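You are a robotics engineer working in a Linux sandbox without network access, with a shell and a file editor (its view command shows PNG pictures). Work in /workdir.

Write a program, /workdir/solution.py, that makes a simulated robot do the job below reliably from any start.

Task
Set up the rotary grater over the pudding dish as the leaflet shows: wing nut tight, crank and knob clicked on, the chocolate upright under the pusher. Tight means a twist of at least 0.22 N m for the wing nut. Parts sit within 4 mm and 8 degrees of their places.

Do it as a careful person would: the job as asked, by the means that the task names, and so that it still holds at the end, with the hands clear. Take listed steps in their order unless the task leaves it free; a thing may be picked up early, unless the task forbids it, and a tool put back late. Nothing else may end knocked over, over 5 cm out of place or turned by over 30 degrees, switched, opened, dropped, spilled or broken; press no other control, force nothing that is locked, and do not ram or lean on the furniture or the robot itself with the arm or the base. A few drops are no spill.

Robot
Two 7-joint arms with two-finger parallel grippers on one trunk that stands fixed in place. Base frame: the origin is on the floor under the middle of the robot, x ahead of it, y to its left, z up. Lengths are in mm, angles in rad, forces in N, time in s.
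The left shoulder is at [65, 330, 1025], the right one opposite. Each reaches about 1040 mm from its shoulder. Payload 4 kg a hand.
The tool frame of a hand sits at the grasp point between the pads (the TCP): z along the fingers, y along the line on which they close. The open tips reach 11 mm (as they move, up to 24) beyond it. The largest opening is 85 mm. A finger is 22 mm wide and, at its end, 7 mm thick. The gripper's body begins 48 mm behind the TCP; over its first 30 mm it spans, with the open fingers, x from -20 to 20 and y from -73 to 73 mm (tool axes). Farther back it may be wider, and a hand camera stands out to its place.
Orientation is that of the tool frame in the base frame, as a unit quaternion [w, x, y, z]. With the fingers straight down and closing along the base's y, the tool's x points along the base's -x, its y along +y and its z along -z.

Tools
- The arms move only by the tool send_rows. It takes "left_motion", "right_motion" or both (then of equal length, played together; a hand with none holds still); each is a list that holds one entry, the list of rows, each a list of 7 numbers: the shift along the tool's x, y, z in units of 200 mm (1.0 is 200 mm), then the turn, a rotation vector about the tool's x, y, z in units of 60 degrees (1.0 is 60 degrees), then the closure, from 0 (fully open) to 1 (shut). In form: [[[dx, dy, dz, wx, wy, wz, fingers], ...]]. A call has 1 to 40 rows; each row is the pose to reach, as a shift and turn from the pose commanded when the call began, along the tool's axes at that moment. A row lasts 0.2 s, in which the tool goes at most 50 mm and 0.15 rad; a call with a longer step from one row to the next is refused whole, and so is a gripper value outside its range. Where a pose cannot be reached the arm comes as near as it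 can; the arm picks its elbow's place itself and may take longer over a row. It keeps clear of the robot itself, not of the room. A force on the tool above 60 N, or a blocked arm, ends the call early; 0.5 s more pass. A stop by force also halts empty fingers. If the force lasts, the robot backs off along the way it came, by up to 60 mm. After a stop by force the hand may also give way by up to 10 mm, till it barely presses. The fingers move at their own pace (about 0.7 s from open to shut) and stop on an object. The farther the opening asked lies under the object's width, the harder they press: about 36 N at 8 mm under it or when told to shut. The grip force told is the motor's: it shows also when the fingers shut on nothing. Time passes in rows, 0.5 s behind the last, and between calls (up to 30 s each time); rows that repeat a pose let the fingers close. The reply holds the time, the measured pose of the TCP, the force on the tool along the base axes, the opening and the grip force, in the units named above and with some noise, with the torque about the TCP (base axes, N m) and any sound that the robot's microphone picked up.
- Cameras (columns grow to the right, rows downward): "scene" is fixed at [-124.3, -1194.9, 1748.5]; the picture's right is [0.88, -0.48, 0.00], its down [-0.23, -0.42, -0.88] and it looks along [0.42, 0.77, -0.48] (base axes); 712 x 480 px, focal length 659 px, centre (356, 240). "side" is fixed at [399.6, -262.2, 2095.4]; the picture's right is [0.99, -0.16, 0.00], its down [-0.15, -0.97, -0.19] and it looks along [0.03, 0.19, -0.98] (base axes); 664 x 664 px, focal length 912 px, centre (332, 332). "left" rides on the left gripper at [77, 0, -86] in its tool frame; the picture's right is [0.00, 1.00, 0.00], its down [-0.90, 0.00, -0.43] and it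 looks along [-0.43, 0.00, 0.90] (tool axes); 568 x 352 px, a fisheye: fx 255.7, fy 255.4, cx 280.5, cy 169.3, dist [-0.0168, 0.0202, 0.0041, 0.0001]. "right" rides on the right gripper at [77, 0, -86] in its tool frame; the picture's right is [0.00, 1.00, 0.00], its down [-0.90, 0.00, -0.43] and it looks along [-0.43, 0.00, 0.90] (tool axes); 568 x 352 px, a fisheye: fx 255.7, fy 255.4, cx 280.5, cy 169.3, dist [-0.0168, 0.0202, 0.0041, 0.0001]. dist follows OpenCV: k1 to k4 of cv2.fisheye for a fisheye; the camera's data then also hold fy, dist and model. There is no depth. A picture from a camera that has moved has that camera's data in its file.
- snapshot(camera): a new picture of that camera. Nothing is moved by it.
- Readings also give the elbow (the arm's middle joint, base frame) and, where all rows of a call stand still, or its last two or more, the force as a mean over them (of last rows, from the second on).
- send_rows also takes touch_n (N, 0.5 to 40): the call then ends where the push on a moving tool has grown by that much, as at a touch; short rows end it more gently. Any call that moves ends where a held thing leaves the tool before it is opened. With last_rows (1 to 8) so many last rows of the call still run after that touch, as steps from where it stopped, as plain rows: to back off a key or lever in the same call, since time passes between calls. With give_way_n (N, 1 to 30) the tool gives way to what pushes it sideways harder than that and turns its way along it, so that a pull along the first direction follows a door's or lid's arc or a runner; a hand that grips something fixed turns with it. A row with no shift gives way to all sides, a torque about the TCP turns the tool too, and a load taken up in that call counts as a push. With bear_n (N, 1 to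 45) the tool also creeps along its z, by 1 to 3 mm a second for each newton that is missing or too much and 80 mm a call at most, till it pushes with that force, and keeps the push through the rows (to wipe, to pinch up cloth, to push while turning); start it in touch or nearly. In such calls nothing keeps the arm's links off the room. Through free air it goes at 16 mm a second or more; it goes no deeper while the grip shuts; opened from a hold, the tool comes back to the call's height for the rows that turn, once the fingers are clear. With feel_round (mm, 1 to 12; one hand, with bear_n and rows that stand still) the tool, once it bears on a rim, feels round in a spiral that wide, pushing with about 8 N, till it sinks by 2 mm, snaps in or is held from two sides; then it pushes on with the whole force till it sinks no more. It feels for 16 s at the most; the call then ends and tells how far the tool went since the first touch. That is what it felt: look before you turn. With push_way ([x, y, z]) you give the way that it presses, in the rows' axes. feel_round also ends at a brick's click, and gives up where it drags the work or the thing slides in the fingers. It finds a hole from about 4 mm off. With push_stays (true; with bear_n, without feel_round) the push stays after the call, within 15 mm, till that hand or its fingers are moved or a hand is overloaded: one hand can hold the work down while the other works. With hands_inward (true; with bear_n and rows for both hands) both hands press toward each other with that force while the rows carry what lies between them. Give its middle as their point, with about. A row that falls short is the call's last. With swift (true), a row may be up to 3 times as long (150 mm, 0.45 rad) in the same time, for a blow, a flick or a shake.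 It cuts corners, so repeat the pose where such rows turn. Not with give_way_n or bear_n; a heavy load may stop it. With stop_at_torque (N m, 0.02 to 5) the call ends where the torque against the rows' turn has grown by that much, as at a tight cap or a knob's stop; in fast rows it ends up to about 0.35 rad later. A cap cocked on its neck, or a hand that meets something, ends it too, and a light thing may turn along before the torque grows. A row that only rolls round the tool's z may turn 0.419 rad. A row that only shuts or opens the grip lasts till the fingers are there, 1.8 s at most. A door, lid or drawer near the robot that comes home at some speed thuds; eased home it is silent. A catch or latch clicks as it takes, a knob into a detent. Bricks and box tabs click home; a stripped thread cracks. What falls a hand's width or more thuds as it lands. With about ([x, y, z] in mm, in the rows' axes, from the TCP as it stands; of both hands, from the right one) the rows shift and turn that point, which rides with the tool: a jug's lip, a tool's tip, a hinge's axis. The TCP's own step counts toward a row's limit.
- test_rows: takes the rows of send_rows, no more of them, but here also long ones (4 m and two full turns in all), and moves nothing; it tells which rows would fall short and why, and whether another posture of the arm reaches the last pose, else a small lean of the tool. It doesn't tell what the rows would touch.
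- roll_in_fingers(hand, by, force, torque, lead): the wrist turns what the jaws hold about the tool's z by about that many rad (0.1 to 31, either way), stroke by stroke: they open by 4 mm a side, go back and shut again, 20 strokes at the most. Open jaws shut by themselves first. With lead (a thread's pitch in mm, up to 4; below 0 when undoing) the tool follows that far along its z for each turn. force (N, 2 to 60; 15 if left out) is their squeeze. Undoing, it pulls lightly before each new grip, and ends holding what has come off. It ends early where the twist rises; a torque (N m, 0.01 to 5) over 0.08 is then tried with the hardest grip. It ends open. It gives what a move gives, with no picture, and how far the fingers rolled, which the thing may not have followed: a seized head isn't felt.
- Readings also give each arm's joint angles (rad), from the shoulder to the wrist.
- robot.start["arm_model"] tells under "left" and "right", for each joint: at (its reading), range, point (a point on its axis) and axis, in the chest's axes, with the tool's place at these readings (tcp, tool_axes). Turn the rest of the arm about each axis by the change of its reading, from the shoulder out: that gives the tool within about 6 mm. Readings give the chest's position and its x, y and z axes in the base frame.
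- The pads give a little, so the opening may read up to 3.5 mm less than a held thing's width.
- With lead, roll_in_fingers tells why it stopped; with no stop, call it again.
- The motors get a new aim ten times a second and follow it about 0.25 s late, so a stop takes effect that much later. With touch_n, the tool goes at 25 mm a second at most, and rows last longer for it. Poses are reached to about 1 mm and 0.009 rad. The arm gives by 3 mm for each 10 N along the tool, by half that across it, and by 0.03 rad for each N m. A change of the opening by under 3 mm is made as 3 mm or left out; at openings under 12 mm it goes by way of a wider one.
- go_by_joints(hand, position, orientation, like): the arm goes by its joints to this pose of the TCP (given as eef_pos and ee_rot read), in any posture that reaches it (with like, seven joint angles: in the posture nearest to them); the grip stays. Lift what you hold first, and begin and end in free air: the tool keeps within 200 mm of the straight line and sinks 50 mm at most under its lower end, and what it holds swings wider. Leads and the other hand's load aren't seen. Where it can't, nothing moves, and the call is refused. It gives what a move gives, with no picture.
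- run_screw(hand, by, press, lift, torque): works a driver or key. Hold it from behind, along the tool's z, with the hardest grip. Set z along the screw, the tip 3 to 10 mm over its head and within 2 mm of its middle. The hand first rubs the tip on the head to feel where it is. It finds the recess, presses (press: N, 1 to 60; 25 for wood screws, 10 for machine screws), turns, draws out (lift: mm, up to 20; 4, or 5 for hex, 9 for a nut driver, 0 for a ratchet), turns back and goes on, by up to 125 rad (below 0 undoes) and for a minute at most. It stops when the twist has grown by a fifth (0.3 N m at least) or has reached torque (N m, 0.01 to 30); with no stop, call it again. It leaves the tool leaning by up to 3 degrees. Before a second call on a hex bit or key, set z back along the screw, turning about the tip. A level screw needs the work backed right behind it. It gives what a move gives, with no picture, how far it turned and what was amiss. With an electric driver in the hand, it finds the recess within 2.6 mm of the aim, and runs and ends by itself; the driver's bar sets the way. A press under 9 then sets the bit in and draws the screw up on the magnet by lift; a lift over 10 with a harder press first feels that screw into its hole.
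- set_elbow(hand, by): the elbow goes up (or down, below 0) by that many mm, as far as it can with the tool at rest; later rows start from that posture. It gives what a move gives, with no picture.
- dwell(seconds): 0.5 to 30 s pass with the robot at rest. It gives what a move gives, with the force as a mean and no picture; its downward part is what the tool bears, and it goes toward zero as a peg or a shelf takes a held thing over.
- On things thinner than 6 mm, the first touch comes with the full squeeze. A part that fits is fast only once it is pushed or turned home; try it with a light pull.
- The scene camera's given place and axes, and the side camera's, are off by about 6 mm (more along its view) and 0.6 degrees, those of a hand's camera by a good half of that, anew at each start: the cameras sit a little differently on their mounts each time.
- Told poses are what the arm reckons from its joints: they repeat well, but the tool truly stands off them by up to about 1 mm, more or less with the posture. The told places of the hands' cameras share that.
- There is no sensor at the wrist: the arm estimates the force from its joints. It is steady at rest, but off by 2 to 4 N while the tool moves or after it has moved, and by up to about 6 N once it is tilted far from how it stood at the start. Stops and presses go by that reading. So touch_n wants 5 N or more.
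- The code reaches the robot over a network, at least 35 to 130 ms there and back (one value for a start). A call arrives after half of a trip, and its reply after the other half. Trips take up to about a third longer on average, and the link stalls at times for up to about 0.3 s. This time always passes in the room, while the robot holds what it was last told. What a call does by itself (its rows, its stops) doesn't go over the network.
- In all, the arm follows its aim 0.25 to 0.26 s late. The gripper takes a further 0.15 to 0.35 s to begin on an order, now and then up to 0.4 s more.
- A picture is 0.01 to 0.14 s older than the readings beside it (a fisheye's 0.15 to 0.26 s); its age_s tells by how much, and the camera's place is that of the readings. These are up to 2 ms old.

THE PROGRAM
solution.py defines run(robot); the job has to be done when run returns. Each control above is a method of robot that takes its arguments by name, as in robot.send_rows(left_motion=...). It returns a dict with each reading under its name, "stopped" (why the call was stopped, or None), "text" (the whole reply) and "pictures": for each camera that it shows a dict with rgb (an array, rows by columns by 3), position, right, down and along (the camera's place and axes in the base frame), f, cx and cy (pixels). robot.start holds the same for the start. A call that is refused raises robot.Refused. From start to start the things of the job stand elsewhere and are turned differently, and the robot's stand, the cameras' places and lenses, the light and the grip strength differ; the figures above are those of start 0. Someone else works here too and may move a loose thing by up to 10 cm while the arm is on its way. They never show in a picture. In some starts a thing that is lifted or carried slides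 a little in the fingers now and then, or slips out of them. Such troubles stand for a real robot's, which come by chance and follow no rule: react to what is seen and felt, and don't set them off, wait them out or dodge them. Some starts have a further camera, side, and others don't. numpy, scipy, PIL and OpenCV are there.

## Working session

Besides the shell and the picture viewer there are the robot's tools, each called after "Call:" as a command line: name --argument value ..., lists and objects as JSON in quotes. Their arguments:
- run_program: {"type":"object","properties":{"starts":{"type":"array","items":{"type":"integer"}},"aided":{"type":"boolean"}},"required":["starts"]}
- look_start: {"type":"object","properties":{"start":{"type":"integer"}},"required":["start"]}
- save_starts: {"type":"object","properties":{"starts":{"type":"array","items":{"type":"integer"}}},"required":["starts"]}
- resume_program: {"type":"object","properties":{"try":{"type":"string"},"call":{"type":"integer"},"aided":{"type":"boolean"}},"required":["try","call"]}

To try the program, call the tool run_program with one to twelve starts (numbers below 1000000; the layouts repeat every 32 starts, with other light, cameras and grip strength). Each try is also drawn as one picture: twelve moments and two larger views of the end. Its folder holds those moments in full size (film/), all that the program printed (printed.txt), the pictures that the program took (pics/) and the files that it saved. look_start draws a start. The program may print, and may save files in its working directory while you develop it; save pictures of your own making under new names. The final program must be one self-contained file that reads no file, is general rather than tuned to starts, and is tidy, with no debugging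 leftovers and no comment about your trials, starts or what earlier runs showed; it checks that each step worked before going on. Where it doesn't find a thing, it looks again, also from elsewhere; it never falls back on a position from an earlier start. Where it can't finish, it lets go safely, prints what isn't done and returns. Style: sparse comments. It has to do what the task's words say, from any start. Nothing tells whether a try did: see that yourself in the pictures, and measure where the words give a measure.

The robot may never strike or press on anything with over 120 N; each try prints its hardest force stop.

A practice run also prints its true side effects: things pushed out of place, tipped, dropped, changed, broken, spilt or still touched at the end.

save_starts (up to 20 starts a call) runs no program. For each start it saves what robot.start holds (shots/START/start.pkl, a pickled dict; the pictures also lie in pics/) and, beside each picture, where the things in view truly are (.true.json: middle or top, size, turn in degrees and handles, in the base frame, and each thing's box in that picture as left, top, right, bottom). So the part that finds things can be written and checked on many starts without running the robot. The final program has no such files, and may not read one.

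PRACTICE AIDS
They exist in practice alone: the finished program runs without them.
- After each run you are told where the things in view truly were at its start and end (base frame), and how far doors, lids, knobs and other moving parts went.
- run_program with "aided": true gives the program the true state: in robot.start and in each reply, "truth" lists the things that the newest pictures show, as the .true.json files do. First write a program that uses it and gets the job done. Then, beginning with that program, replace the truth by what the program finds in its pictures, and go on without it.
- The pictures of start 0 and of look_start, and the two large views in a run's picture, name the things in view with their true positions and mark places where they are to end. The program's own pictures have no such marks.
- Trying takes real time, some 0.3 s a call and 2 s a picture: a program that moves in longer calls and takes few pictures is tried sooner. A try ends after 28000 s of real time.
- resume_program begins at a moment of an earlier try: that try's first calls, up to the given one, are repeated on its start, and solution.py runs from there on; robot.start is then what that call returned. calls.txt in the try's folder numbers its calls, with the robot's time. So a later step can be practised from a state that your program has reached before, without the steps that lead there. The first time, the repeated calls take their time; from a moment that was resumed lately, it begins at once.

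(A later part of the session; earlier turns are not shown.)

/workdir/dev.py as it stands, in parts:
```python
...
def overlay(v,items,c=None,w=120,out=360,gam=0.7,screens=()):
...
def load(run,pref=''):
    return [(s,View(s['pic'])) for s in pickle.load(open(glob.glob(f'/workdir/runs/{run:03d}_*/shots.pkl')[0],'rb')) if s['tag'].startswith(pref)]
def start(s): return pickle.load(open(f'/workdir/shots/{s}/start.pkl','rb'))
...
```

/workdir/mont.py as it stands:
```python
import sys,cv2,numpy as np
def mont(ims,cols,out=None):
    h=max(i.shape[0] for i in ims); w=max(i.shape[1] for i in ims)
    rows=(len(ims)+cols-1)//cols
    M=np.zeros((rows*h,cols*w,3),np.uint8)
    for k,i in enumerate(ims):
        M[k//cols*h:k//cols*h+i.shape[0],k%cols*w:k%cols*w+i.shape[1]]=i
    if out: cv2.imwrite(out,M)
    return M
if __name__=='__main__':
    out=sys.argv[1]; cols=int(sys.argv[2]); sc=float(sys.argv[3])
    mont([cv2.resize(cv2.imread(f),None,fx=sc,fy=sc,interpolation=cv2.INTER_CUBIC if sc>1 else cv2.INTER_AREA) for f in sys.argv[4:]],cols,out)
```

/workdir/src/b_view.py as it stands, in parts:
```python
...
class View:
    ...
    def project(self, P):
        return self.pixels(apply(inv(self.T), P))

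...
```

View /workdir/start0/pics/000_side.png

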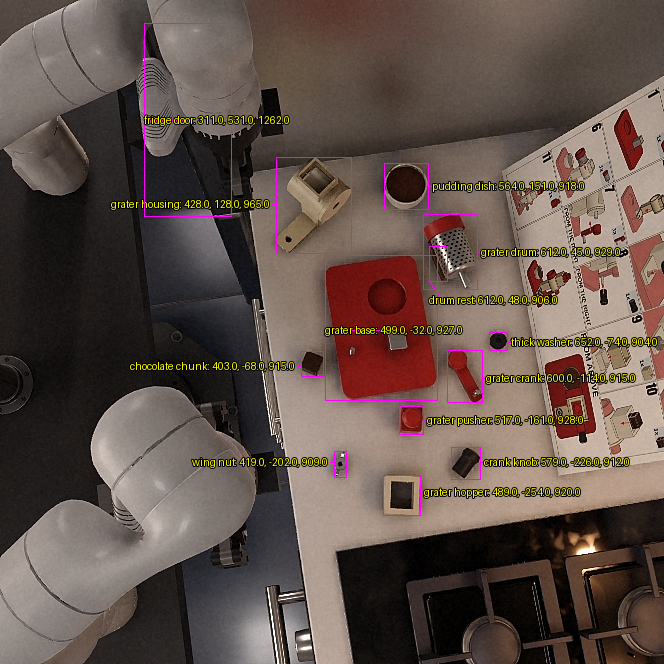

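View /workdir/start0/pics/000_scene.png

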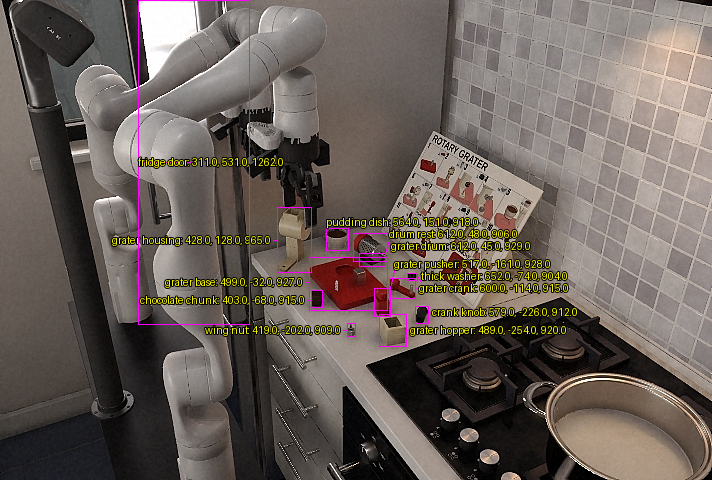

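```bash
cd /workdir; cat lay.py; python lay.py | cut -c1-260; ls v | head -80
```

```text
import json,pickle,glob,numpy as np
for s in range(32):
    d=pickle.load(open(f'shots/{s}/start.pkl','rb'))
    T={}
    for f in glob.glob(f'shots/{s}/pics/*.true.json'):
        for t in json.load(open(f))['things']: T[t['name']]=t
    print('==',s,list(d['pictures']),d['left_eef_pos'],d['right_eef_pos'],d['chest position'], [ (c,p['rgb'].shape[:2],p['f']) for c,p in d['pictures'].items()])
    if s<4:
      for n,t in T.items(): print('   ',n,t['centre'],t.get('size'),t.get('yaw'),t.get('tilt'),t.get('foot_top_z'))
    else:
      print('   ',[(n.split()[-1][:5],[int(x) for x in t['centre']],int(t.get('yaw',0))) for n,t in T.items()])
== 0 ['scene', 'right', 'left', 'side'] [354.8, 124.7, 1167.9] [304.4, -220.6, 1225.7] [0.1, 0.0, 1024.7] [('scene', (480, 712), 659.4), ('right', (352, 568), 255.7), ('left', (352, 568), 255.7), ('side', (664, 664), 912.2)]
    grater base [499.0, -32.0, 927.0] [180.0, 124.0, 54.0] -90.0 0 [900.0, 954.0]
    grater housing [428.0, 128.0, 965.0] [61.0, 100.0, 130.0] -53.0 0 [900.0, 1030.0]
    thick washer [652.0, -74.0, 904.0] [22.0, 21.0, 8.0] -180.0 0 [900.0, 908.0]
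    pudding dish [564.0, 151.0, 918.0] [58.0, 58.0, 37.0] -103.0 0 [900.0, 937.0]
    grater drum [612.0, 45.0, 929.0] [53.0, 53.0, 96.0] -87.0 90 [902.0, 955.0]
    grater hopper [489.0, -254.0, 920.0] [47.0, 42.0, 40.0] -102.0 0 [900.0, 940.0]
    chocolate chunk [403.0, -68.0, 915.0] [23.0, 23.0, 30.0] -31.0 0 [900.0, 930.0]
    grater pusher [517.0, -161.0, 928.0] [32.0, 27.0, 56.0] -103.0 0 [900.0, 956.0]
    wing nut [419.0, -202.0, 909.0] [34.0, 16.0, 19.0] -116.0 0 [900.0, 919.0]
    grater crank [600.0, -114.0, 915.0] [72.0, 25.0, 30.0] -72.0 0 [900.0, 930.0]
    crank knob [579.0, -226.0, 912.0] [25.0, 25.0, 36.0] -137.0 86 [898.0, 926.0]
    drum rest [612.0, 48.0, 906.0] [48.0, 48.0, 13.0] -79.0 0 [900.0, 913.0]
    fridge door [311.0, 531.0, 1262.0] None None None None
== 1 ['scene', 'right', 'left', 'side'] [371.7, 57.7, 1169.0] [397.4, -230.3, 1121.8] [-0.0, -0.1, 1024.9] [('scene', (480, 712), 659.4), ('right', (352, 568), 255.7), ('left', (352, 568), 255.7), ('side', (664, 664), 861.5)]
    grater base [531.0, -82.0, 927.0] [180.0, 124.0, 54.0] -91.0 0 [900.0, 954.0]
    grater housing [563.0, 81.0, 965.0] [61.0, 100.0, 130.0] 48.0 0 [900.0, 1030.0]
    thick washer [477.0, -281.0, 904.0] [22.0, 21.0, 8.0] -147.0 0 [900.0, 908.0]
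    pudding dish [702.0, 102.0, 918.0] [58.0, 58.0, 37.0] -101.0 0 [900.0, 937.0]
    grater drum [664.0, -49.0, 929.0] [53.0, 53.0, 96.0] -90.0 90 [902.0, 955.0]
    grater hopper [645.0, -147.0, 920.0] [47.0, 42.0, 40.0] 70.0 0 [900.0, 940.0]
    chocolate chunk [674.0, -219.0, 915.0] [23.0, 23.0, 30.0] -178.0 0 [900.0, 930.0]
    grater pusher [728.0, -201.0, 928.0] [32.0, 27.0, 56.0] 89.0 0 [900.0, 956.0]
    wing nut [471.0, 58.0, 909.0] [34.0, 16.0, 19.0] 73.0 0 [900.0, 919.0]
    grater crank [584.0, -249.0, 915.0] [72.0, 25.0, 30.0] 64.0 0 [900.0, 930.0]
    crank knob [422.0, -60.0, 912.0] [25.0, 25.0, 36.0] 93.0 86 [893.0, 930.0]
    drum rest [663.0, -46.0, 906.0] [48.0, 48.0, 13.0] -81.0 0 [900.0, 913.0]
    small burner cap [619.0, -502.0, 931.0] [62.0, 62.0, 9.0] -90.0 0 [926.0, 936.0]
    oven mode dial [385.0, -479.0, 808.0] None None None None
    small burner crown [619.0, -502.0, 923.0] [64.0, 64.0, 12.0] -90.0 0 [917.0, 930.0]
    pan support [619.0, -502.0, 931.0] [185.0, 185.0, 50.0] -90.0 0 [906.0, 956.0]
== 2 ['scene', 'right', 'left', 'side'] [354.1, 126.7, 1209.7] [356.5, -120.3, 1208.7] [0.1, 0.0, 1024.7] [('scene', (480, 712), 659.4), ('right', (352, 568), 255.7), ('left', (352, 568), 255.7), ('side', (664, 664), 858.6)]
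    grater base [549.0, 18.0, 927.0] [180.0, 124.0, 54.0] -90.0 0 [900.0, 954.0]
    grater housing [498.0, 187.0, 965.0] [61.0, 100.0, 130.0] 140.0 0 [900.0, 1030.0]
    thick washer [434.0, -8.0, 904.0] [22.0, 21.0, 8.0] -149.0 0 [900.0, 908.0]
    pudding dish [606.0, 202.0, 918.0] [58.0, 58.0, 37.0] -70.0 0 [900.0, 937.0]
    grater drum [692.0, 93.0, 929.0] [53.0, 53.0, 96.0] -112.0 90 [902.0, 955.0]
    grater hopper [709.0, -66.0, 920.0] [47.0, 42.0, 40.0] 108.0 0 [900.0, 940.0]
    chocolate chunk [675.0, 0.0, 915.0] [23.0, 23.0, 30.0] 171.0 0 [900.0, 930.0]
    grater pusher [710.0, -169.0, 928.0] [32.0, 27.0, 56.0] -167.0 0 [900.0, 956.0]
    wing nut [639.0, -97.0, 909.0] [34.0, 16.0, 19.0] 87.0 0 [900.0, 919.0]
    grater crank [560.0, -171.0, 915.0] [72.0, 25.0, 30.0] 49.0 0 [900.0, 930.0]
    crank knob [439.0, -96.0, 912.0] [25.0, 25.0, 36.0] -74.0 86 [898.0, 926.0]
== 3 ['scene', 'right', 'left', 'side'] [420.0, 187.0, 1152.8] [426.8, -171.0, 1147.6] [-0.1, 0.0, 1024.9] [('scene', (480, 712), 659.4), ('right', (352, 568), 255.7), ('left', (352, 568), 255.7), ('side', (664, 664), 912.2)]
    grater base [511.0, 71.0, 927.0] [180.0, 124.0, 54.0] -95.0 0 [900.0, 954.0]
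    grater housing [558.0, 249.0, 965.0] [61.0, 100.0, 130.0] 77.0 0 [900.0, 1030.0]
    thick washer [494.0, -75.0, 904.0] [22.0, 21.0, 8.0] -10.0 0 [900.0, 908.0]
    pudding dish [696.0, 243.0, 918.0] [58.0, 58.0, 37.0] -88.0 0 [900.0, 937.0]
    grater drum [704.0, 143.0, 929.0] [53.0, 53.0, 96.0] -98.0 90 [902.0, 955.0]
    grater hopper [637.0, -33.0, 920.0] [47.0, 42.0, 40.0] 56.0 0 [900.0, 940.0]
    chocolate chunk [448.0, -97.0, 915.0] [23.0, 23.0, 30.0] 61.0 0 [900.0, 930.0]
    grater pusher [723.0, -151.0, 928.0] [32.0, 27.0, 56.0] -176.0 0 [900.0, 956.0]
    wing nut [524.0, -131.0, 909.0] [34.0, 16.0, 19.0] 62.0 0 [900.0, 919.0]
    grater crank [596.0, -131.0, 915.0] [72.0, 25.0, 30.0] -107.0 0 [900.0, 930.0]
    crank knob [619.0, 75.0, 912.0] [25.0, 25.0, 36.0] 142.0 86 [898.0, 926.0]
    small burner cap [619.0, -352.0, 931.0] [62.0, 62.0, 9.0] -90.0 0 [926.0, 936.0]
    front left knob [493.0, -424.0, 921.0] None None None None
    small burner crown [619.0, -352.0, 923.0] [64.0, 64.0, 12.0] -90.0 0 [917.0, 930.0]
    pan support [619.0, -352.0, 931.0] [185.0, 185.0, 50.0] -90.0 0 [906.0, 956.0]
    oven mode dial [385.0, -329.0, 808.0] None None None None
== 4 ['scene', 'right', 'left', 'side'] [352.9, 129.9, 1173.1] [407.1, -214.8, 1121.5] [0.0, 0.1, 1024.8] [('scene', (480, 712), 659.4), ('right', (352, 568), 255.7), ('left', (352, 568), 255.7), ('side', (664, 664), 849.2)]
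    [('base', [586, 7, 927], -98), ('housi', [604, 189, 965], -2), ('washe', [478, -79, 904], 97), ('dish', [714, 199, 918], -100), ('drum', [727, 54, 929], -104), ('hoppe', [761, -135, 920], -9), ('chunk', [513, 144, 915], -143), ('pushe', [607, -208, 928], 1
== 5 ['scene', 'right', 'left', 'side'] [328.2, 183.5, 1222.2] [440.8, -130.8, 1122.5] [0.1, -0.2, 1024.9] [('scene', (480, 712), 659.4), ('right', (352, 568), 255.7), ('left', (352, 568), 255.7), ('side', (664, 664), 912.2)]
    [('base', [477, 141, 927], -84), ('housi', [545, 316, 965], -114), ('washe', [656, 98, 904], 78), ('dish', [661, 295, 918], 4), ('drum', [652, 182, 929], -88), ('hoppe', [574, -26, 920], -158), ('chunk', [658, 26, 915], 112), ('pushe', [393, -7, 928], 49),
== 6 ['scene', 'right', 'left', 'side'] [288.2, 595.6, 1208.4] [365.4, -89.0, 1180.3] [0.1, -0.0, 1025.0] [('scene', (480, 712), 659.4), ('right', (352, 568), 255.7), ('left', (352, 568), 255.7), ('side', (664, 664), 912.2)]
    [('base', [629, 56, 927], -87), ('housi', [544, 227, 965], 20), ('washe', [496, 124, 904], 143), ('dish', [719, 252, 918], -114), ('drum', [768, 137, 929], -90), ('hoppe', [745, -9, 920], 6), ('chunk', [509, -80, 915], -177), ('pushe', [520, 55, 928], 53),
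== 7 ['scene', 'right', 'left', 'side'] [415.1, 198.5, 1121.3] [429.1, -165.2, 1142.2] [-0.2, -0.2, 1024.8] [('scene', (480, 712), 659.4), ('right', (352, 568), 255.7), ('left', (352, 568), 255.7), ('side', (664, 664), 886.2)]
    [('base', [536, 57, 927], -84), ('housi', [561, 246, 965], 72), ('washe', [418, 14, 904], -152), ('dish', [678, 249, 918], -95), ('drum', [687, 137, 929], -87), ('hoppe', [663, -107, 920], -106), ('chunk', [649, -28, 915], 9), ('pushe', [701, -40, 928], 13
== 8 ['scene', 'right', 'left', 'side'] [456.7, 59.7, 1123.1] [400.2, -226.5, 1122.4] [-0.2, -0.1, 1024.9] [('scene', (480, 712), 659.4), ('right', (352, 568), 255.7), ('left', (352, 568), 255.7), ('side', (664, 664), 912.2)]
    [('base', [554, -70, 927], -89), ('housi', [494, 109, 965], 46), ('washe', [438, -141, 904], -169), ('dish', [615, 146, 918], -146), ('drum', [695, 4, 929], -99), ('hoppe', [693, -99, 920], -100), ('chunk', [700, -237, 915], -153), ('pushe', [639, -265, 92
== 9 ['scene', 'right', 'left', 'side'] [366.6, 85.0, 1196.4] [386.1, -250.2, 1185.3] [-0.1, -0.1, 1024.7] [('scene', (480, 712), 659.4), ('right', (352, 568), 255.7), ('left', (352, 568), 255.7), ('side', (664, 664), 912.2)]
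    [('base', [520, -47, 927], -88), ('housi', [450, 159, 965], -90), ('washe', [432, 75, 904], 27), ('dish', [630, 165, 918], -178), ('drum', [645, 59, 929], -102), ('hoppe', [409, -179, 920], 169), ('chunk', [669, -80, 915], -85), ('pushe', [626, -174, 928],
== 10 ['scene', 'right', 'left', 'side'] [341.3, 157.5, 1175.9] [431.9, -156.5, 1120.9] [0.1, 0.1, 1024.7] [('scene', (480, 712), 659.4), ('right', (352, 568), 255.7), ('left', (352, 568), 255.7), ('side', (664, 664), 811.9)]
    [('base', [518, 18, 927], -90), ('housi', [478, 184, 965], -90), ('washe', [571, 157, 904], -26), ('dish', [633, 209, 918], -82), ('drum', [649, 61, 929], -112), ('hoppe', [644, -69, 920], 88), ('chunk', [395, 71, 915], 10), ('pushe', [556, -114, 928], -18
== 11 ['scene', 'right', 'left', 'side'] [360.3, 108.1, 1203.6] [351.6, -134.1, 1208.3] [-0.1, -0.1, 1024.8] [('scene', (480, 712), 659.4), ('right', (352, 568), 255.7), ('left', (352, 568), 255.7), ('side', (664, 664), 912.2)]
    [('base', [487, 20, 927], -89), ('housi', [392, 191, 965], -164), ('washe', [674, 123, 904], -155), ('dish', [662, 211, 918], -166), ('drum', [658, 40, 929], -64), ('hoppe', [461, -177, 920], -97), ('chunk', [559, -149, 915], 116), ('pushe', [642, -129, 92
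== 12 ['scene', 'right', 'left', 'side'] [268.7, 264.5, 1221.5] [374.1, -41.6, 1172.6] [-0.0, -0.0, 1024.8] [('scene', (480, 712), 659.4), ('right', (352, 568), 255.7), ('left', (352, 568), 255.7), ('side', (664, 664), 910.1)]
    [('base', [499, 118, 927], -90), ('housi', [425, 272, 965], 73), ('washe', [416, 347, 904], 68), ('dish', [561, 276, 918], -104), ('drum', [649, 206, 929], -94), ('hoppe', [629, -60, 920], 123), ('chunk', [641, 325, 915], -136), ('pushe', [670, 114, 928], 
== 13 ['scene', 'right', 'left', 'side'] [211.8, 646.1, 1173.8] [432.3, -156.7, 1121.1] [-0.0, 0.2, 1024.8] [('scene', (480, 712), 659.4), ('right', (352, 568), 255.7), ('left', (352, 568), 255.7), ('side', (664, 664), 912.2)]
    [('base', [499, 18, 927], -90), ('housi', [474, 184, 965], -146), ('washe', [615, 1, 904], 94), ('dish', [635, 208, 918], -90), ('drum', [612, 106, 929], -103), ('hoppe', [558, -125, 920], 176), ('chunk', [681, 135, 915], 13), ('pushe', [656, -119, 928], 1
== 14 ['scene', 'right', 'left', 'side'] [422.8, 179.9, 1157.1] [403.3, -221.1, 1161.3] [-0.1, -0.1, 1024.8] [('scene', (480, 712), 659.4), ('right', (352, 568), 255.7), ('left', (352, 568), 255.7), ('side', (664, 664), 805.4)]
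    [('base', [528, 22, 927], -90), ('housi', [518, 180, 965], 114), ('washe', [629, -105, 904], 132), ('dish', [635, 204, 918], -85), ('drum', [676, 92, 929], -107), ('hoppe', [467, -145, 920], 152), ('chunk', [692, 8, 915], -20), ('pushe', [693, -196, 928], 
== 15 ['scene', 'right', 'left', 'side'] [351.5, 134.0, 1212.2] [349.7, -138.3, 1211.1] [0.1, -0.0, 1024.9] [('scene', (480, 712), 659.4), ('right', (352, 568), 255.7), ('left', (352, 568), 255.7), ('side', (664, 664), 801.1)]
    [('base', [496, 2, 927], -89), ('housi', [467, 194, 965], -25), ('washe', [370, 110, 904], 80), ('dish', [667, 214, 918], 80), ('drum', [644, 63, 929], -94), ('hoppe', [619, -43, 920], -175), ('chunk', [586, 123, 915], 94), ('pushe', [489, -189, 928], 168)
== 16 ['scene', 'right', 'left', 'side'] [334.5, 172.1, 1217.0] [411.3, -206.2, 1163.3] [0.1, 0.1, 1024.9] [('scene', (480, 712), 659.4), ('right', (352, 568), 255.7), ('left', (352, 568), 255.7), ('side', (664, 664), 912.2)]
    [('base', [475, 16, 927], -94), ('housi', [518, 191, 965], 33), ('washe', [436, 212, 904], 157), ('dish', [650, 212, 918], -81), ('drum', [635, 96, 929], -85), ('hoppe', [391, -147, 920], -94), ('chunk', [620, -7, 915], -128), ('pushe', [585, -185, 928], -
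== 17 ['scene', 'right', 'left', 'side'] [429.6, 162.7, 1121.5] [389.4, -244.7, 1185.8] [-0.2, -0.1, 1024.8] [('scene', (480, 712), 659.4), ('right', (352, 568), 255.7), ('left', (352, 568), 255.7), ('side', (664, 664), 904.9)]
    [('base', [504, 15, 927], -88), ('housi', [420, 185, 965], -18), ('washe', [402, 20, 904], -25), ('dish', [570, 192, 918], 66), ('drum', [660, 52, 929], -102), ('hoppe', [391, -155, 920], -101), ('chunk', [376, -69, 915], 14), ('pushe', [527, -155, 928], -
== 18 ['scene', 'right', 'left', 'side'] [288.0, 595.5, 1205.8] [403.7, -220.5, 1174.4] [-0.1, 0.1, 1024.9] [('scene', (480, 712), 659.4), ('right', (352, 568), 255.7), ('left', (352, 568), 255.7), ('side', (664, 664), 912.2)]
    [('base', [599, -82, 927], -90), ('housi', [548, 92, 965], -133), ('washe', [723, -146, 904], -3), ('dish', [768, 111, 918], 82), ('drum', [670, 77, 929], -96), ('hoppe', [732, -301, 920], 74), ('chunk', [784, -232, 915], 59), ('pushe', [488, -278, 928], -
== 19 ['scene', 'right', 'left', 'side'] [343.3, 153.7, 1214.3] [345.4, -148.6, 1193.0] [0.1, -0.1, 1024.8] [('scene', (480, 712), 659.4), ('right', (352, 568), 255.7), ('left', (352, 568), 255.7), ('side', (664, 664), 812.9)]
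    [('base', [499, 18, 927], -90), ('housi', [483, 188, 965], -35), ('washe', [407, -100, 904], 173), ('dish', [598, 210, 918], -93), ('drum', [640, 107, 929], -100), ('hoppe', [653, -66, 920], -56), ('chunk', [616, 25, 915], -49), ('pushe', [650, -185, 928],
== 20 ['scene', 'right', 'left', 'side'] [314.5, 206.5, 1226.6] [367.7, -77.0, 1159.3] [-0.1, 0.0, 1024.7] [('scene', (480, 712), 659.4), ('right', (352, 568), 255.7), ('left', (352, 568), 255.7), ('side', (664, 664), 875.7)]
    [('base', [551, 105, 927], -87), ('housi', [553, 275, 965], -134), ('washe', [440, 150, 904], 81), ('dish', [680, 308, 918], -95), ('drum', [695, 199, 929], -85), ('hoppe', [482, -53, 920], -129), ('chunk', [608, -128, 915], -54), ('pushe', [702, -54, 928]
== 21 ['scene', 'right', 'left', 'side'] [333.8, 173.2, 1182.7] [412.1, -203.1, 1121.1] [0.1, -0.1, 1024.8] [('scene', (480, 712), 659.4), ('right', (352, 568), 255.7), ('left', (352, 568), 255.7), ('side', (664, 664), 740.2)]
    [('base', [475, 1, 927], -100), ('housi', [506, 171, 965], -111), ('washe', [570, -137, 904], -120), ('dish', [657, 196, 918], -7), ('drum', [654, 90, 929], -104), ('hoppe', [623, -203, 920], -41), ('chunk', [484, -152, 915], -36), ('pushe', [424, -153, 92
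== 22 ['scene', 'right', 'left', 'side'] [421.8, 181.2, 1120.9] [354.8, -122.9, 1159.4] [0.1, -0.1, 1024.7] [('scene', (480, 712), 659.4), ('right', (352, 568), 255.7), ('left', (352, 568), 255.7), ('side', (664, 664), 775.5)]
    [('base', [488, 19, 927], -89), ('housi', [463, 200, 965], -90), ('washe', [389, -94, 904], -84), ('dish', [569, 195, 918], 27), ('drum', [625, 72, 929], -83), ('hoppe', [556, -154, 920], 92), ('chunk', [630, -87, 915], -61), ('pushe', [630, -206, 928], -1
== 23 ['scene', 'right', 'left', 'side'] [363.6, 94.7, 1165.6] [396.4, -233.4, 1174.8] [-0.0, -0.0, 1024.8] [('scene', (480, 712), 659.4), ('right', (352, 568), 255.7), ('left', (352, 568), 255.7), ('side', (664, 664), 838.0)]
    [('base', [508, 0, 927], 96), ('housi', [435, 185, 965], -140), ('washe', [409, -72, 904], 84), ('dish', [550, 188, 918], 4), ('drum', [645, 112, 929], -96), ('hoppe', [666, 11, 920], -126), ('chunk', [387, -145, 915], -50), ('pushe', [661, -212, 928], 54)
== 24 ['scene', 'right', 'left', 'side'] [326.3, 187.5, 1232.5] [425.7, -173.6, 1121.3] [0.1, 0.1, 1024.7] [('scene', (480, 712), 659.4), ('right', (352, 568), 255.7), ('left', (352, 568), 255.7), ('side', (664, 664), 912.2)]
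    [('base', [549, 68, 927], -90), ('housi', [512, 248, 965], -83), ('washe', [437, 171, 904], 41), ('dish', [695, 262, 918], 21), ('drum', [719, 146, 929], -101), ('hoppe', [719, -72, 920], 1), ('chunk', [612, -165, 915], -15), ('pushe', [674, 37, 928], 38),
== 25 ['scene', 'right', 'left', 'side'] [329.8, 181.2, 1196.6] [367.8, -78.3, 1206.3] [0.1, 0.1, 1024.6] [('scene', (480, 712), 659.4), ('right', (352, 568), 255.7), ('left', (352, 568), 255.7), ('side', (664, 664), 784.5)]
    [('base', [560, 69, 927], -92), ('housi', [568, 261, 965], 98), ('washe', [440, 172, 904], 46), ('dish', [692, 246, 918], -93), ('drum', [695, 110, 929], -110), ('hoppe', [444, -24, 920], 12), ('chunk', [593, -107, 915], -36), ('pushe', [528, -103, 928], -
== 26 ['scene', 'right', 'left', 'side'] [333.9, 173.6, 1223.6] [418.9, -191.0, 1147.4] [-0.1, 0.0, 1024.9] [('scene', (480, 712), 659.4), ('right', (352, 568), 255.7), ('left', (352, 568), 255.7), ('side', (664, 664), 877.7)]
    [('base', [473, 69, 927], -4), ('housi', [481, 236, 965], -121), ('washe', [380, -110, 904], 118), ('dish', [659, 254, 918], 155), ('drum', [660, 92, 929], -124), ('hoppe', [661, -19, 920], -113), ('chunk', [567, -39, 915], 96), ('pushe', [651, -148, 928],
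== 27 ['scene', 'right', 'left', 'side'] [341.5, 158.6, 1173.1] [348.5, -142.7, 1198.6] [0.0, 0.0, 1024.9] [('scene', (480, 712), 659.4), ('right', (352, 568), 255.7), ('left', (352, 568), 255.7), ('side', (664, 664), 744.9)]
    [('base', [549, 18, 927], -90), ('housi', [486, 220, 965], 110), ('washe', [422, 51, 904], 99), ('dish', [646, 215, 918], 154), ('drum', [705, 92, 929], -82), ('hoppe', [670, -47, 920], -153), ('chunk', [475, -136, 915], -172), ('pushe', [446, -21, 928], 1
== 28 ['scene', 'right', 'left', 'side'] [207.7, 647.5, 1183.0] [437.6, -141.6, 1121.4] [0.1, 0.0, 1024.8] [('scene', (480, 712), 659.4), ('right', (352, 568), 255.7), ('left', (352, 568), 255.7), ('side', (664, 664), 912.2)]
    [('base', [561, 77, 927], -86), ('housi', [496, 238, 965], 115), ('washe', [704, -37, 904], 29), ('dish', [663, 259, 918], 172), ('drum', [697, 154, 929], -106), ('hoppe', [579, -90, 920], 74), ('chunk', [595, -167, 915], -31), ('pushe', [672, 41, 928], -1
== 29 ['scene', 'right', 'left', 'side'] [168.7, 328.2, 983.4] [305.8, -219.0, 1241.2] [0.0, 0.0, 1024.8] [('scene', (480, 712), 659.4), ('right', (352, 568), 255.7), ('left', (352, 568), 255.7), ('side', (664, 664), 912.2)]
    [('base', [476, -101, 927], -75), ('housi', [400, 78, 965], -15), ('washe', [519, 104, 904], 51), ('dish', [629, 111, 918], -87), ('drum', [624, -38, 929], -127), ('hoppe', [618, -276, 920], 116), ('chunk', [529, 42, 915], 142), ('pushe', [695, -328, 928],
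== 30 ['scene', 'right', 'left', 'side'] [364.9, 279.9, 1160.4] [371.3, -60.4, 1167.2] [0.2, 0.1, 1024.8] [('scene', (480, 712), 659.4), ('right', (352, 568), 255.7), ('left', (352, 568), 255.7), ('side', (664, 664), 874.9)]
    [('base', [498, 86, 927], -91), ('housi', [536, 287, 965], -95), ('washe', [401, 234, 904], 134), ('dish', [637, 300, 918], 101), ('drum', [656, 202, 929], -97), ('hoppe', [647, 57, 920], 120), ('chunk', [673, -47, 915], -8), ('pushe', [450, -64, 928], 101
== 31 ['scene', 'right', 'left', 'side'] [342.6, 154.9, 1185.1] [338.8, -162.9, 1185.0] [-0.2, 0.1, 1024.7] [('scene', (480, 712), 659.4), ('right', (352, 568), 255.7), ('left', (352, 568), 255.7), ('side', (664, 664), 912.2)]
    [('base', [536, 108, 927], 85), ('housi', [475, 254, 965], -86), ('washe', [506, -97, 904], -149), ('dish', [644, 250, 918], 86), ('drum', [658, 107, 929], -91), ('hoppe', [461, -42, 920], -86), ('chunk', [424, 103, 915], 71), ('pushe', [664, -7, 928], 158
a.png
b.png
```

```bash
cd /workdir; ls runs/003_start0 runs/003_start0/pics runs/004_start0/pics | head -80; python - <<'E'
exec(open('dev.py').read())
for r in (3,4,5,6):
    try: print(r,[s['tag'] for s,v in load(r)])
    except Exception as e: print(r,e)
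print(start(0)['arm_model'])
print(start(0)['text'][:3000])
E
```

```text
runs/003_start0:
calls.txt
film
film.png
pics
printed.txt
solution.py

runs/003_start0/pics:
000_left.json
000_left.png
000_right.json
000_right.png
000_scene.json
000_scene.png
000_side.json
000_side.png
005_right.json
005_right.png

runs/004_start0/pics:
000_left.json
000_left.png
000_right.json
000_right.png
000_scene.json
000_scene.png
000_side.json
000_side.png
003_right.json
003_right.png
006_right.json
006_right.png
008_right.json
008_right.png
010_right.json
010_right.png
013_right.json
013_right.png
015_right.json
015_right.png
017_right.json
017_right.png
020_right.json
020_right.png
022_right.json
022_right.png
024_right.json
024_right.png
027_right.json
027_right.png
029_right.json
029_right.png
031_right.json
031_right.png
033_right.json
033_right.png
3 list index out of range
4 ['', '', '', '', '', '', '', '', '', '', '', '', '']
5 ['base10', 'crank10', 'knob10', 'nut10', 'hopper10', 'pusher10', 'washer10', 'chunk10', 'drum10', 'base90', 'crank90', 'knob90', 'nut90', 'hopper90', 'pusher90', 'washer90', 'chunk90', 'base170', 'crank170', 'knob170', 'nut170', 'hopper170', 'pusher170', 'washer170', 'chunk170', 'drum170', 'base260', 'crank260', 'knob260', 'nut260', 'hopper260', 'pusher260', 'washer260', 'chunk260', 'drum260']
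6 ['hopper270', 'nut270', 'knob270', 'pusher270', 'crank270', 'washer270', 'chunk270', 'base270', 'drum270', 'dish270', 'housing270', 'hopper320', 'knob320', 'pusher320', 'crank320', 'washer320', 'base320', 'drum320', 'dish320', 'hopper225', 'nut225', 'knob225', 'pusher225', 'crank225', 'chunk225', 'base225', 'housing225', 'hopper270', 'nut270', 'knob270', 'pusher270', 'crank270', 'washer270', 'chunk270', 'base270', 'drum270', 'dish270', 'housing270']
{'left': {'at': [1.64131, 0.56461, 1.89892, 1.37898, -0.56741, 1.90625, -3.03268], 'range': [[-3.05433, 3.05433], [-2.19911, 2.19911], [-3.05433, 3.05433], [0.03491, 2.53073], [-3.05433, 3.05433], [-2.04204, 2.04204], [-3.05433, 3.05433]], 'point': [[60.0, 330.0, -128.4], [65.4, 329.6, 0.0], [63.8, 216.9, 177.7], [57.6, 99.3, 352.2], [254.9, 114.8, 417.8], [354.3, 125.2, 452.8], [354.6, 124.9, 285.4]], 'axis': [[0.0, 0.0, -1.0], [0.9975, -0.0704, 0.0], [-0.0377, -0.5338, 0.8448], [-0.2652, 0.8204, 0.5066], [0.9386, 0.0994, 0.3303], [-0.105, 0.9945, -0.0009], [0.0012, -0.0008, -1.0]], 'slides': [False, False, False, False, False, False, False], 'tcp': [354.7, 124.8, 143.3], 'tool_axes': [[-1.0, 0.0038, -0.0012], [0.0038, 1.0, -0.0008], [0.0012, -0.0008, -1.0]]}, 'right': {'at': [1.34635, -0.14416, 0.75852, 1.37445, 0.10332, 1.87099, 2.57907], 'range': [[-3.05433, 3.05433], [-2.19911, 2.19911], [-3.05433, 3.05433], [0.03491, 2.53073], [-3.05433, 3.05433], [-2.04204, 2.04204], [-3.05433, 3.05433]], 'point': [[60.0, -330.0, -128.4], [65.2, -331.2, 0.0], [64.7, -362.1, 208.2], [54.5, -386.3, 417.0], [219.4, -274.9, 479.2], [304.9, -220.8, 510.5], [304.7, -220.6, 343.0]], 'axis': [[0.0, 0.0, 1.0], [-0.9749, 0.2225, 0.0], [0.032, 0.1401, -0.9896], [-0.5562, 0.8252, 0.0989], [-0.8083, -0.5094, -0.2954], [-0.5333, 0.846, 0.0003], [0.0005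, 0.0, 1.0]], 'slides': [False, False, False, False, False, False, False], 'tcp': [304.7, -220.6, 201.0], 'tool_axes': [[-1.0, 0.0, 0.0005], [0.0, 1.0, 0.0], [-0.0005, 0.0, -1.0]]}}
clock: 0.0
left_eef_pos: [354.8, 124.7, 1167.9]
left_ee_rot: [0.001, 0.002, 1.0, 0.0]
left_contact_force: [0.0, 0.0, 0.0]
left_moment: [0.0, 0.0, 0.0]
left_opening: 85.1
left_grip_force: 0.1
left_joint angles: [1.641, 0.565, 1.899, 1.379, -0.567, 1.906, -3.033]
left_elbow: [58.2, 98.9, 1377.0]
right_eef_pos: [304.4, -220.6, 1225.7]
right_ee_rot: [0.0, 0.0, 1.0, 0.0]
right_contact_force: [0.0, 0.0, 0.0]
right_moment: [0.0, 0.0, 0.0]
right_opening: 85.1
right_grip_force: 0.1
right_joint angles: [1.346, -0.145, 0.759, 1.375, 0.103, 1.871, 2.58]
right_elbow: [54.1, -386.2, 1442.0]
chest position: [0.1, 0.0, 1024.7]
chest axes: [[1.0, -0.0002, 0.0], [0.0002, 1.0, 0.0], [0.0, 0.0, 1.0]]
```

```bash
cd /workdir; python - <<'E'
exec(open('dev.py').read())
L=load(6)
C=dict(hopper=(488,-254,920),nut=(418,-202,909),knob=(579,-226,912),pusher=(517,-161,928),crank=(600,-114,915),washer=(652,-74,904),chunk=(403,-68,915),base=(499,-32,920),drum=(612,45,929),dish=(564,151,918),housing=(440,135,965))
ims=[]
for s,v in L:
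    n=s['tag'][:-3]
    if n in('washer','chunk'): continue
    c=v.project(vec(*C[n])); d=np.linalg.norm(v.T[:3,3]-C[n]); size={'base':200,'housing':170,'drum':130,'crank':100}.get(n,80)
    ims.append(overlay(v,[],c,size*256/d,240))
mont(ims[:35],7,'v/a.png')
E
```

```text
(no output)
```

View /workdir/v/a.png

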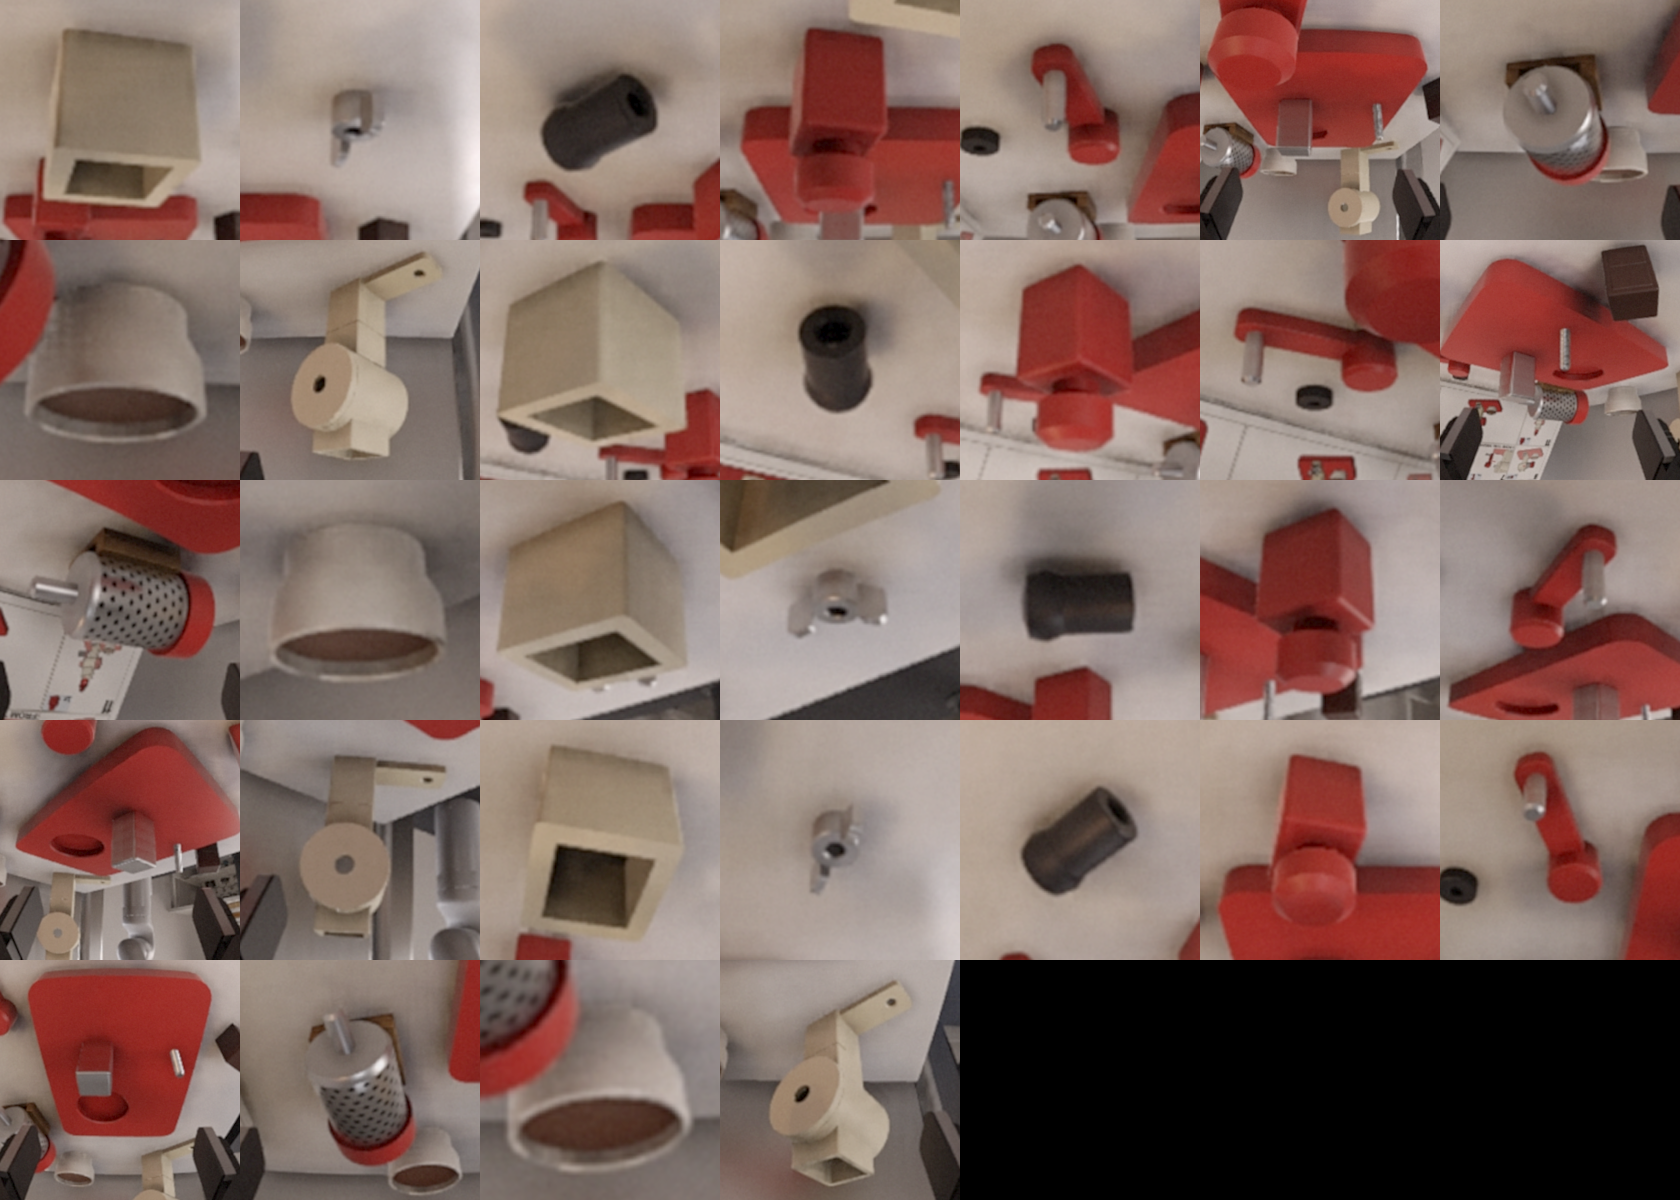

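```bash
cd /workdir; python - <<'E'
exec(open('dev.py').read())
L=load(4)
for i,(s,v) in enumerate(L): print(i,v.T[:3,3],v.T[:3,2])
mont([cv2.resize(v.pic['rgb'][...,::-1],None,fx=0.7,fy=0.7) for s,v in L],4,'v/a.png')
E
```

```text
0 [ 533.2  -52.4 1181.7] [ 0.87  0.   -0.5 ]
1 [ 623.6   31.4 1199.5] [ 0.87  0.   -0.49]
2 [ 624.8  -48.  1199.6] [ 0.87  0.   -0.49]
3 [ 624.8 -127.6 1199.5] [ 0.87  0.   -0.49]
4 [ 625.1 -208.  1199.7] [ 0.87  0.   -0.49]
5 [ 584.5   31.7 1129.3] [ 0.87  0.   -0.49]
6 [ 584.7  -48.2 1129.1] [ 0.87  0.   -0.49]
7 [ 585.1 -128.1 1129. ] [ 0.87  0.   -0.49]
8 [ 585.  -208.3 1129.3] [ 0.87  0.   -0.49]
9 [ 550.6   31.8 1069. ] [ 0.87  0.   -0.49]
10 [ 549.8  -48.4 1069.4] [ 0.87  0.   -0.49]
11 [ 550.6 -128.3 1068.8] [ 0.87  0.   -0.49]
12 [ 550.7 -208.3 1069.1] [ 0.87  0.   -0.49]
```

View /workdir/v/a.png

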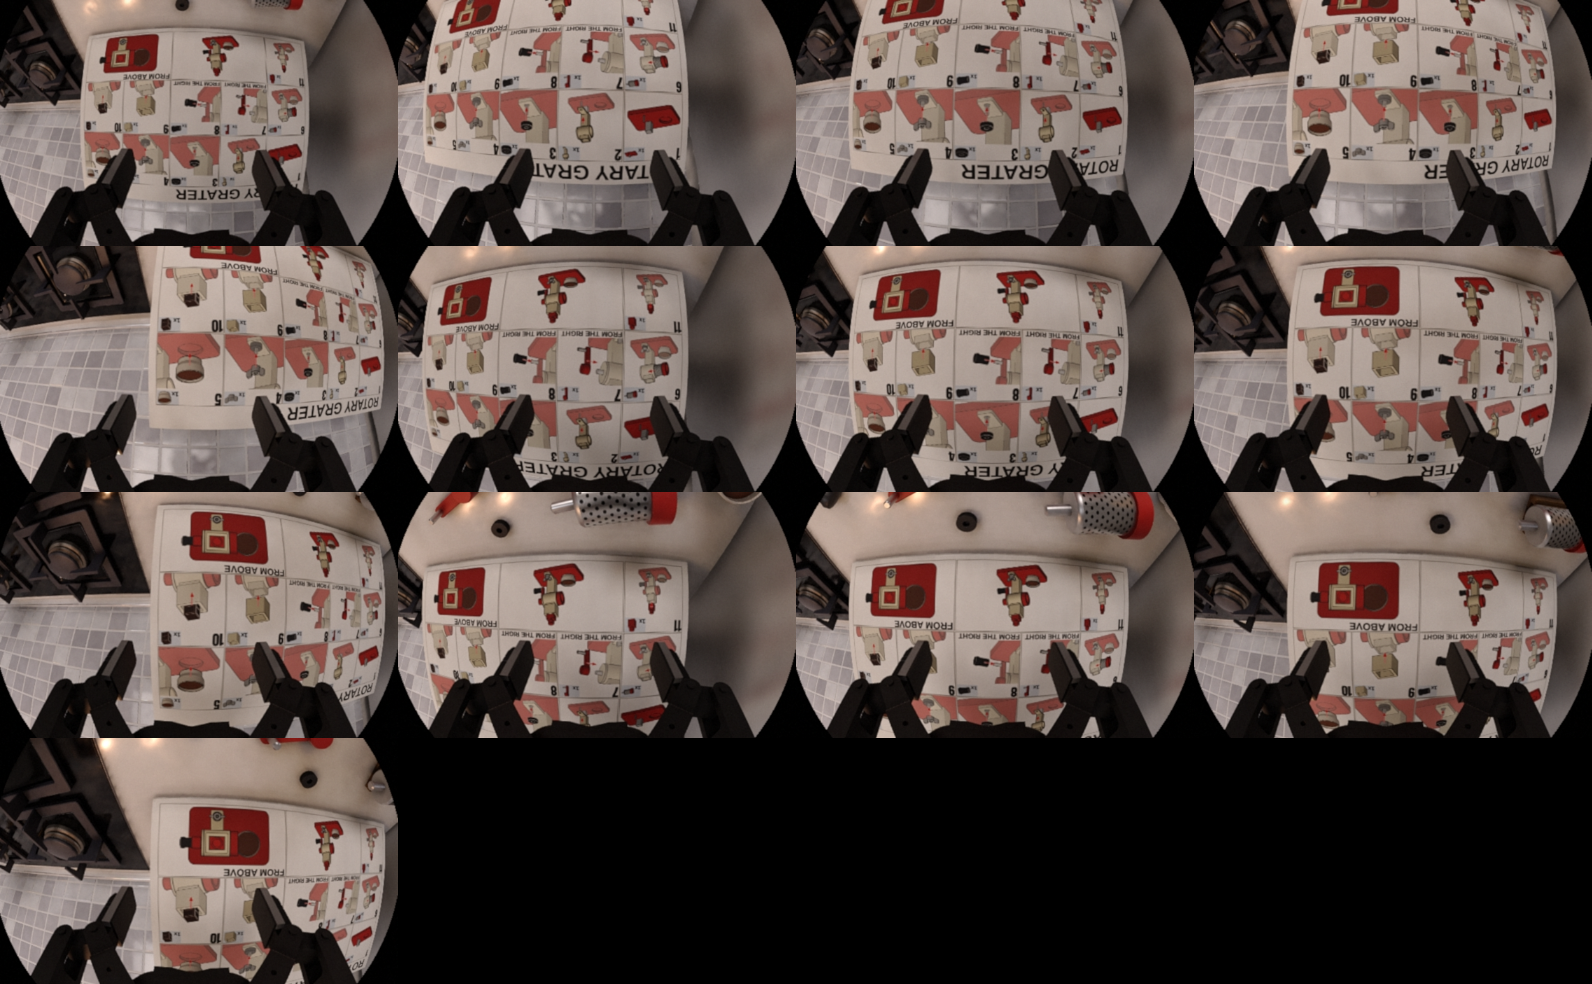

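```bash
cd /workdir; python - <<'E'
exec(open('dev.py').read())
L=load(4)
ims=[]
for i,(u,vv,w) in ((9,(440,170,150)),(6,(250,160,130)),(6,(345,160,130)),(7,(300,160,130)),(9,(325,65,130)),(8,(230,75,130)),(11,(150,130,150)),(11,(320,130,150))):
    v=L[i][1]; ims.append(overlay(v,[],vec(u,vv),w,400)[::-1,::-1])
mont(ims,4,'v/a.png')
E
```

```text
(no output)
```

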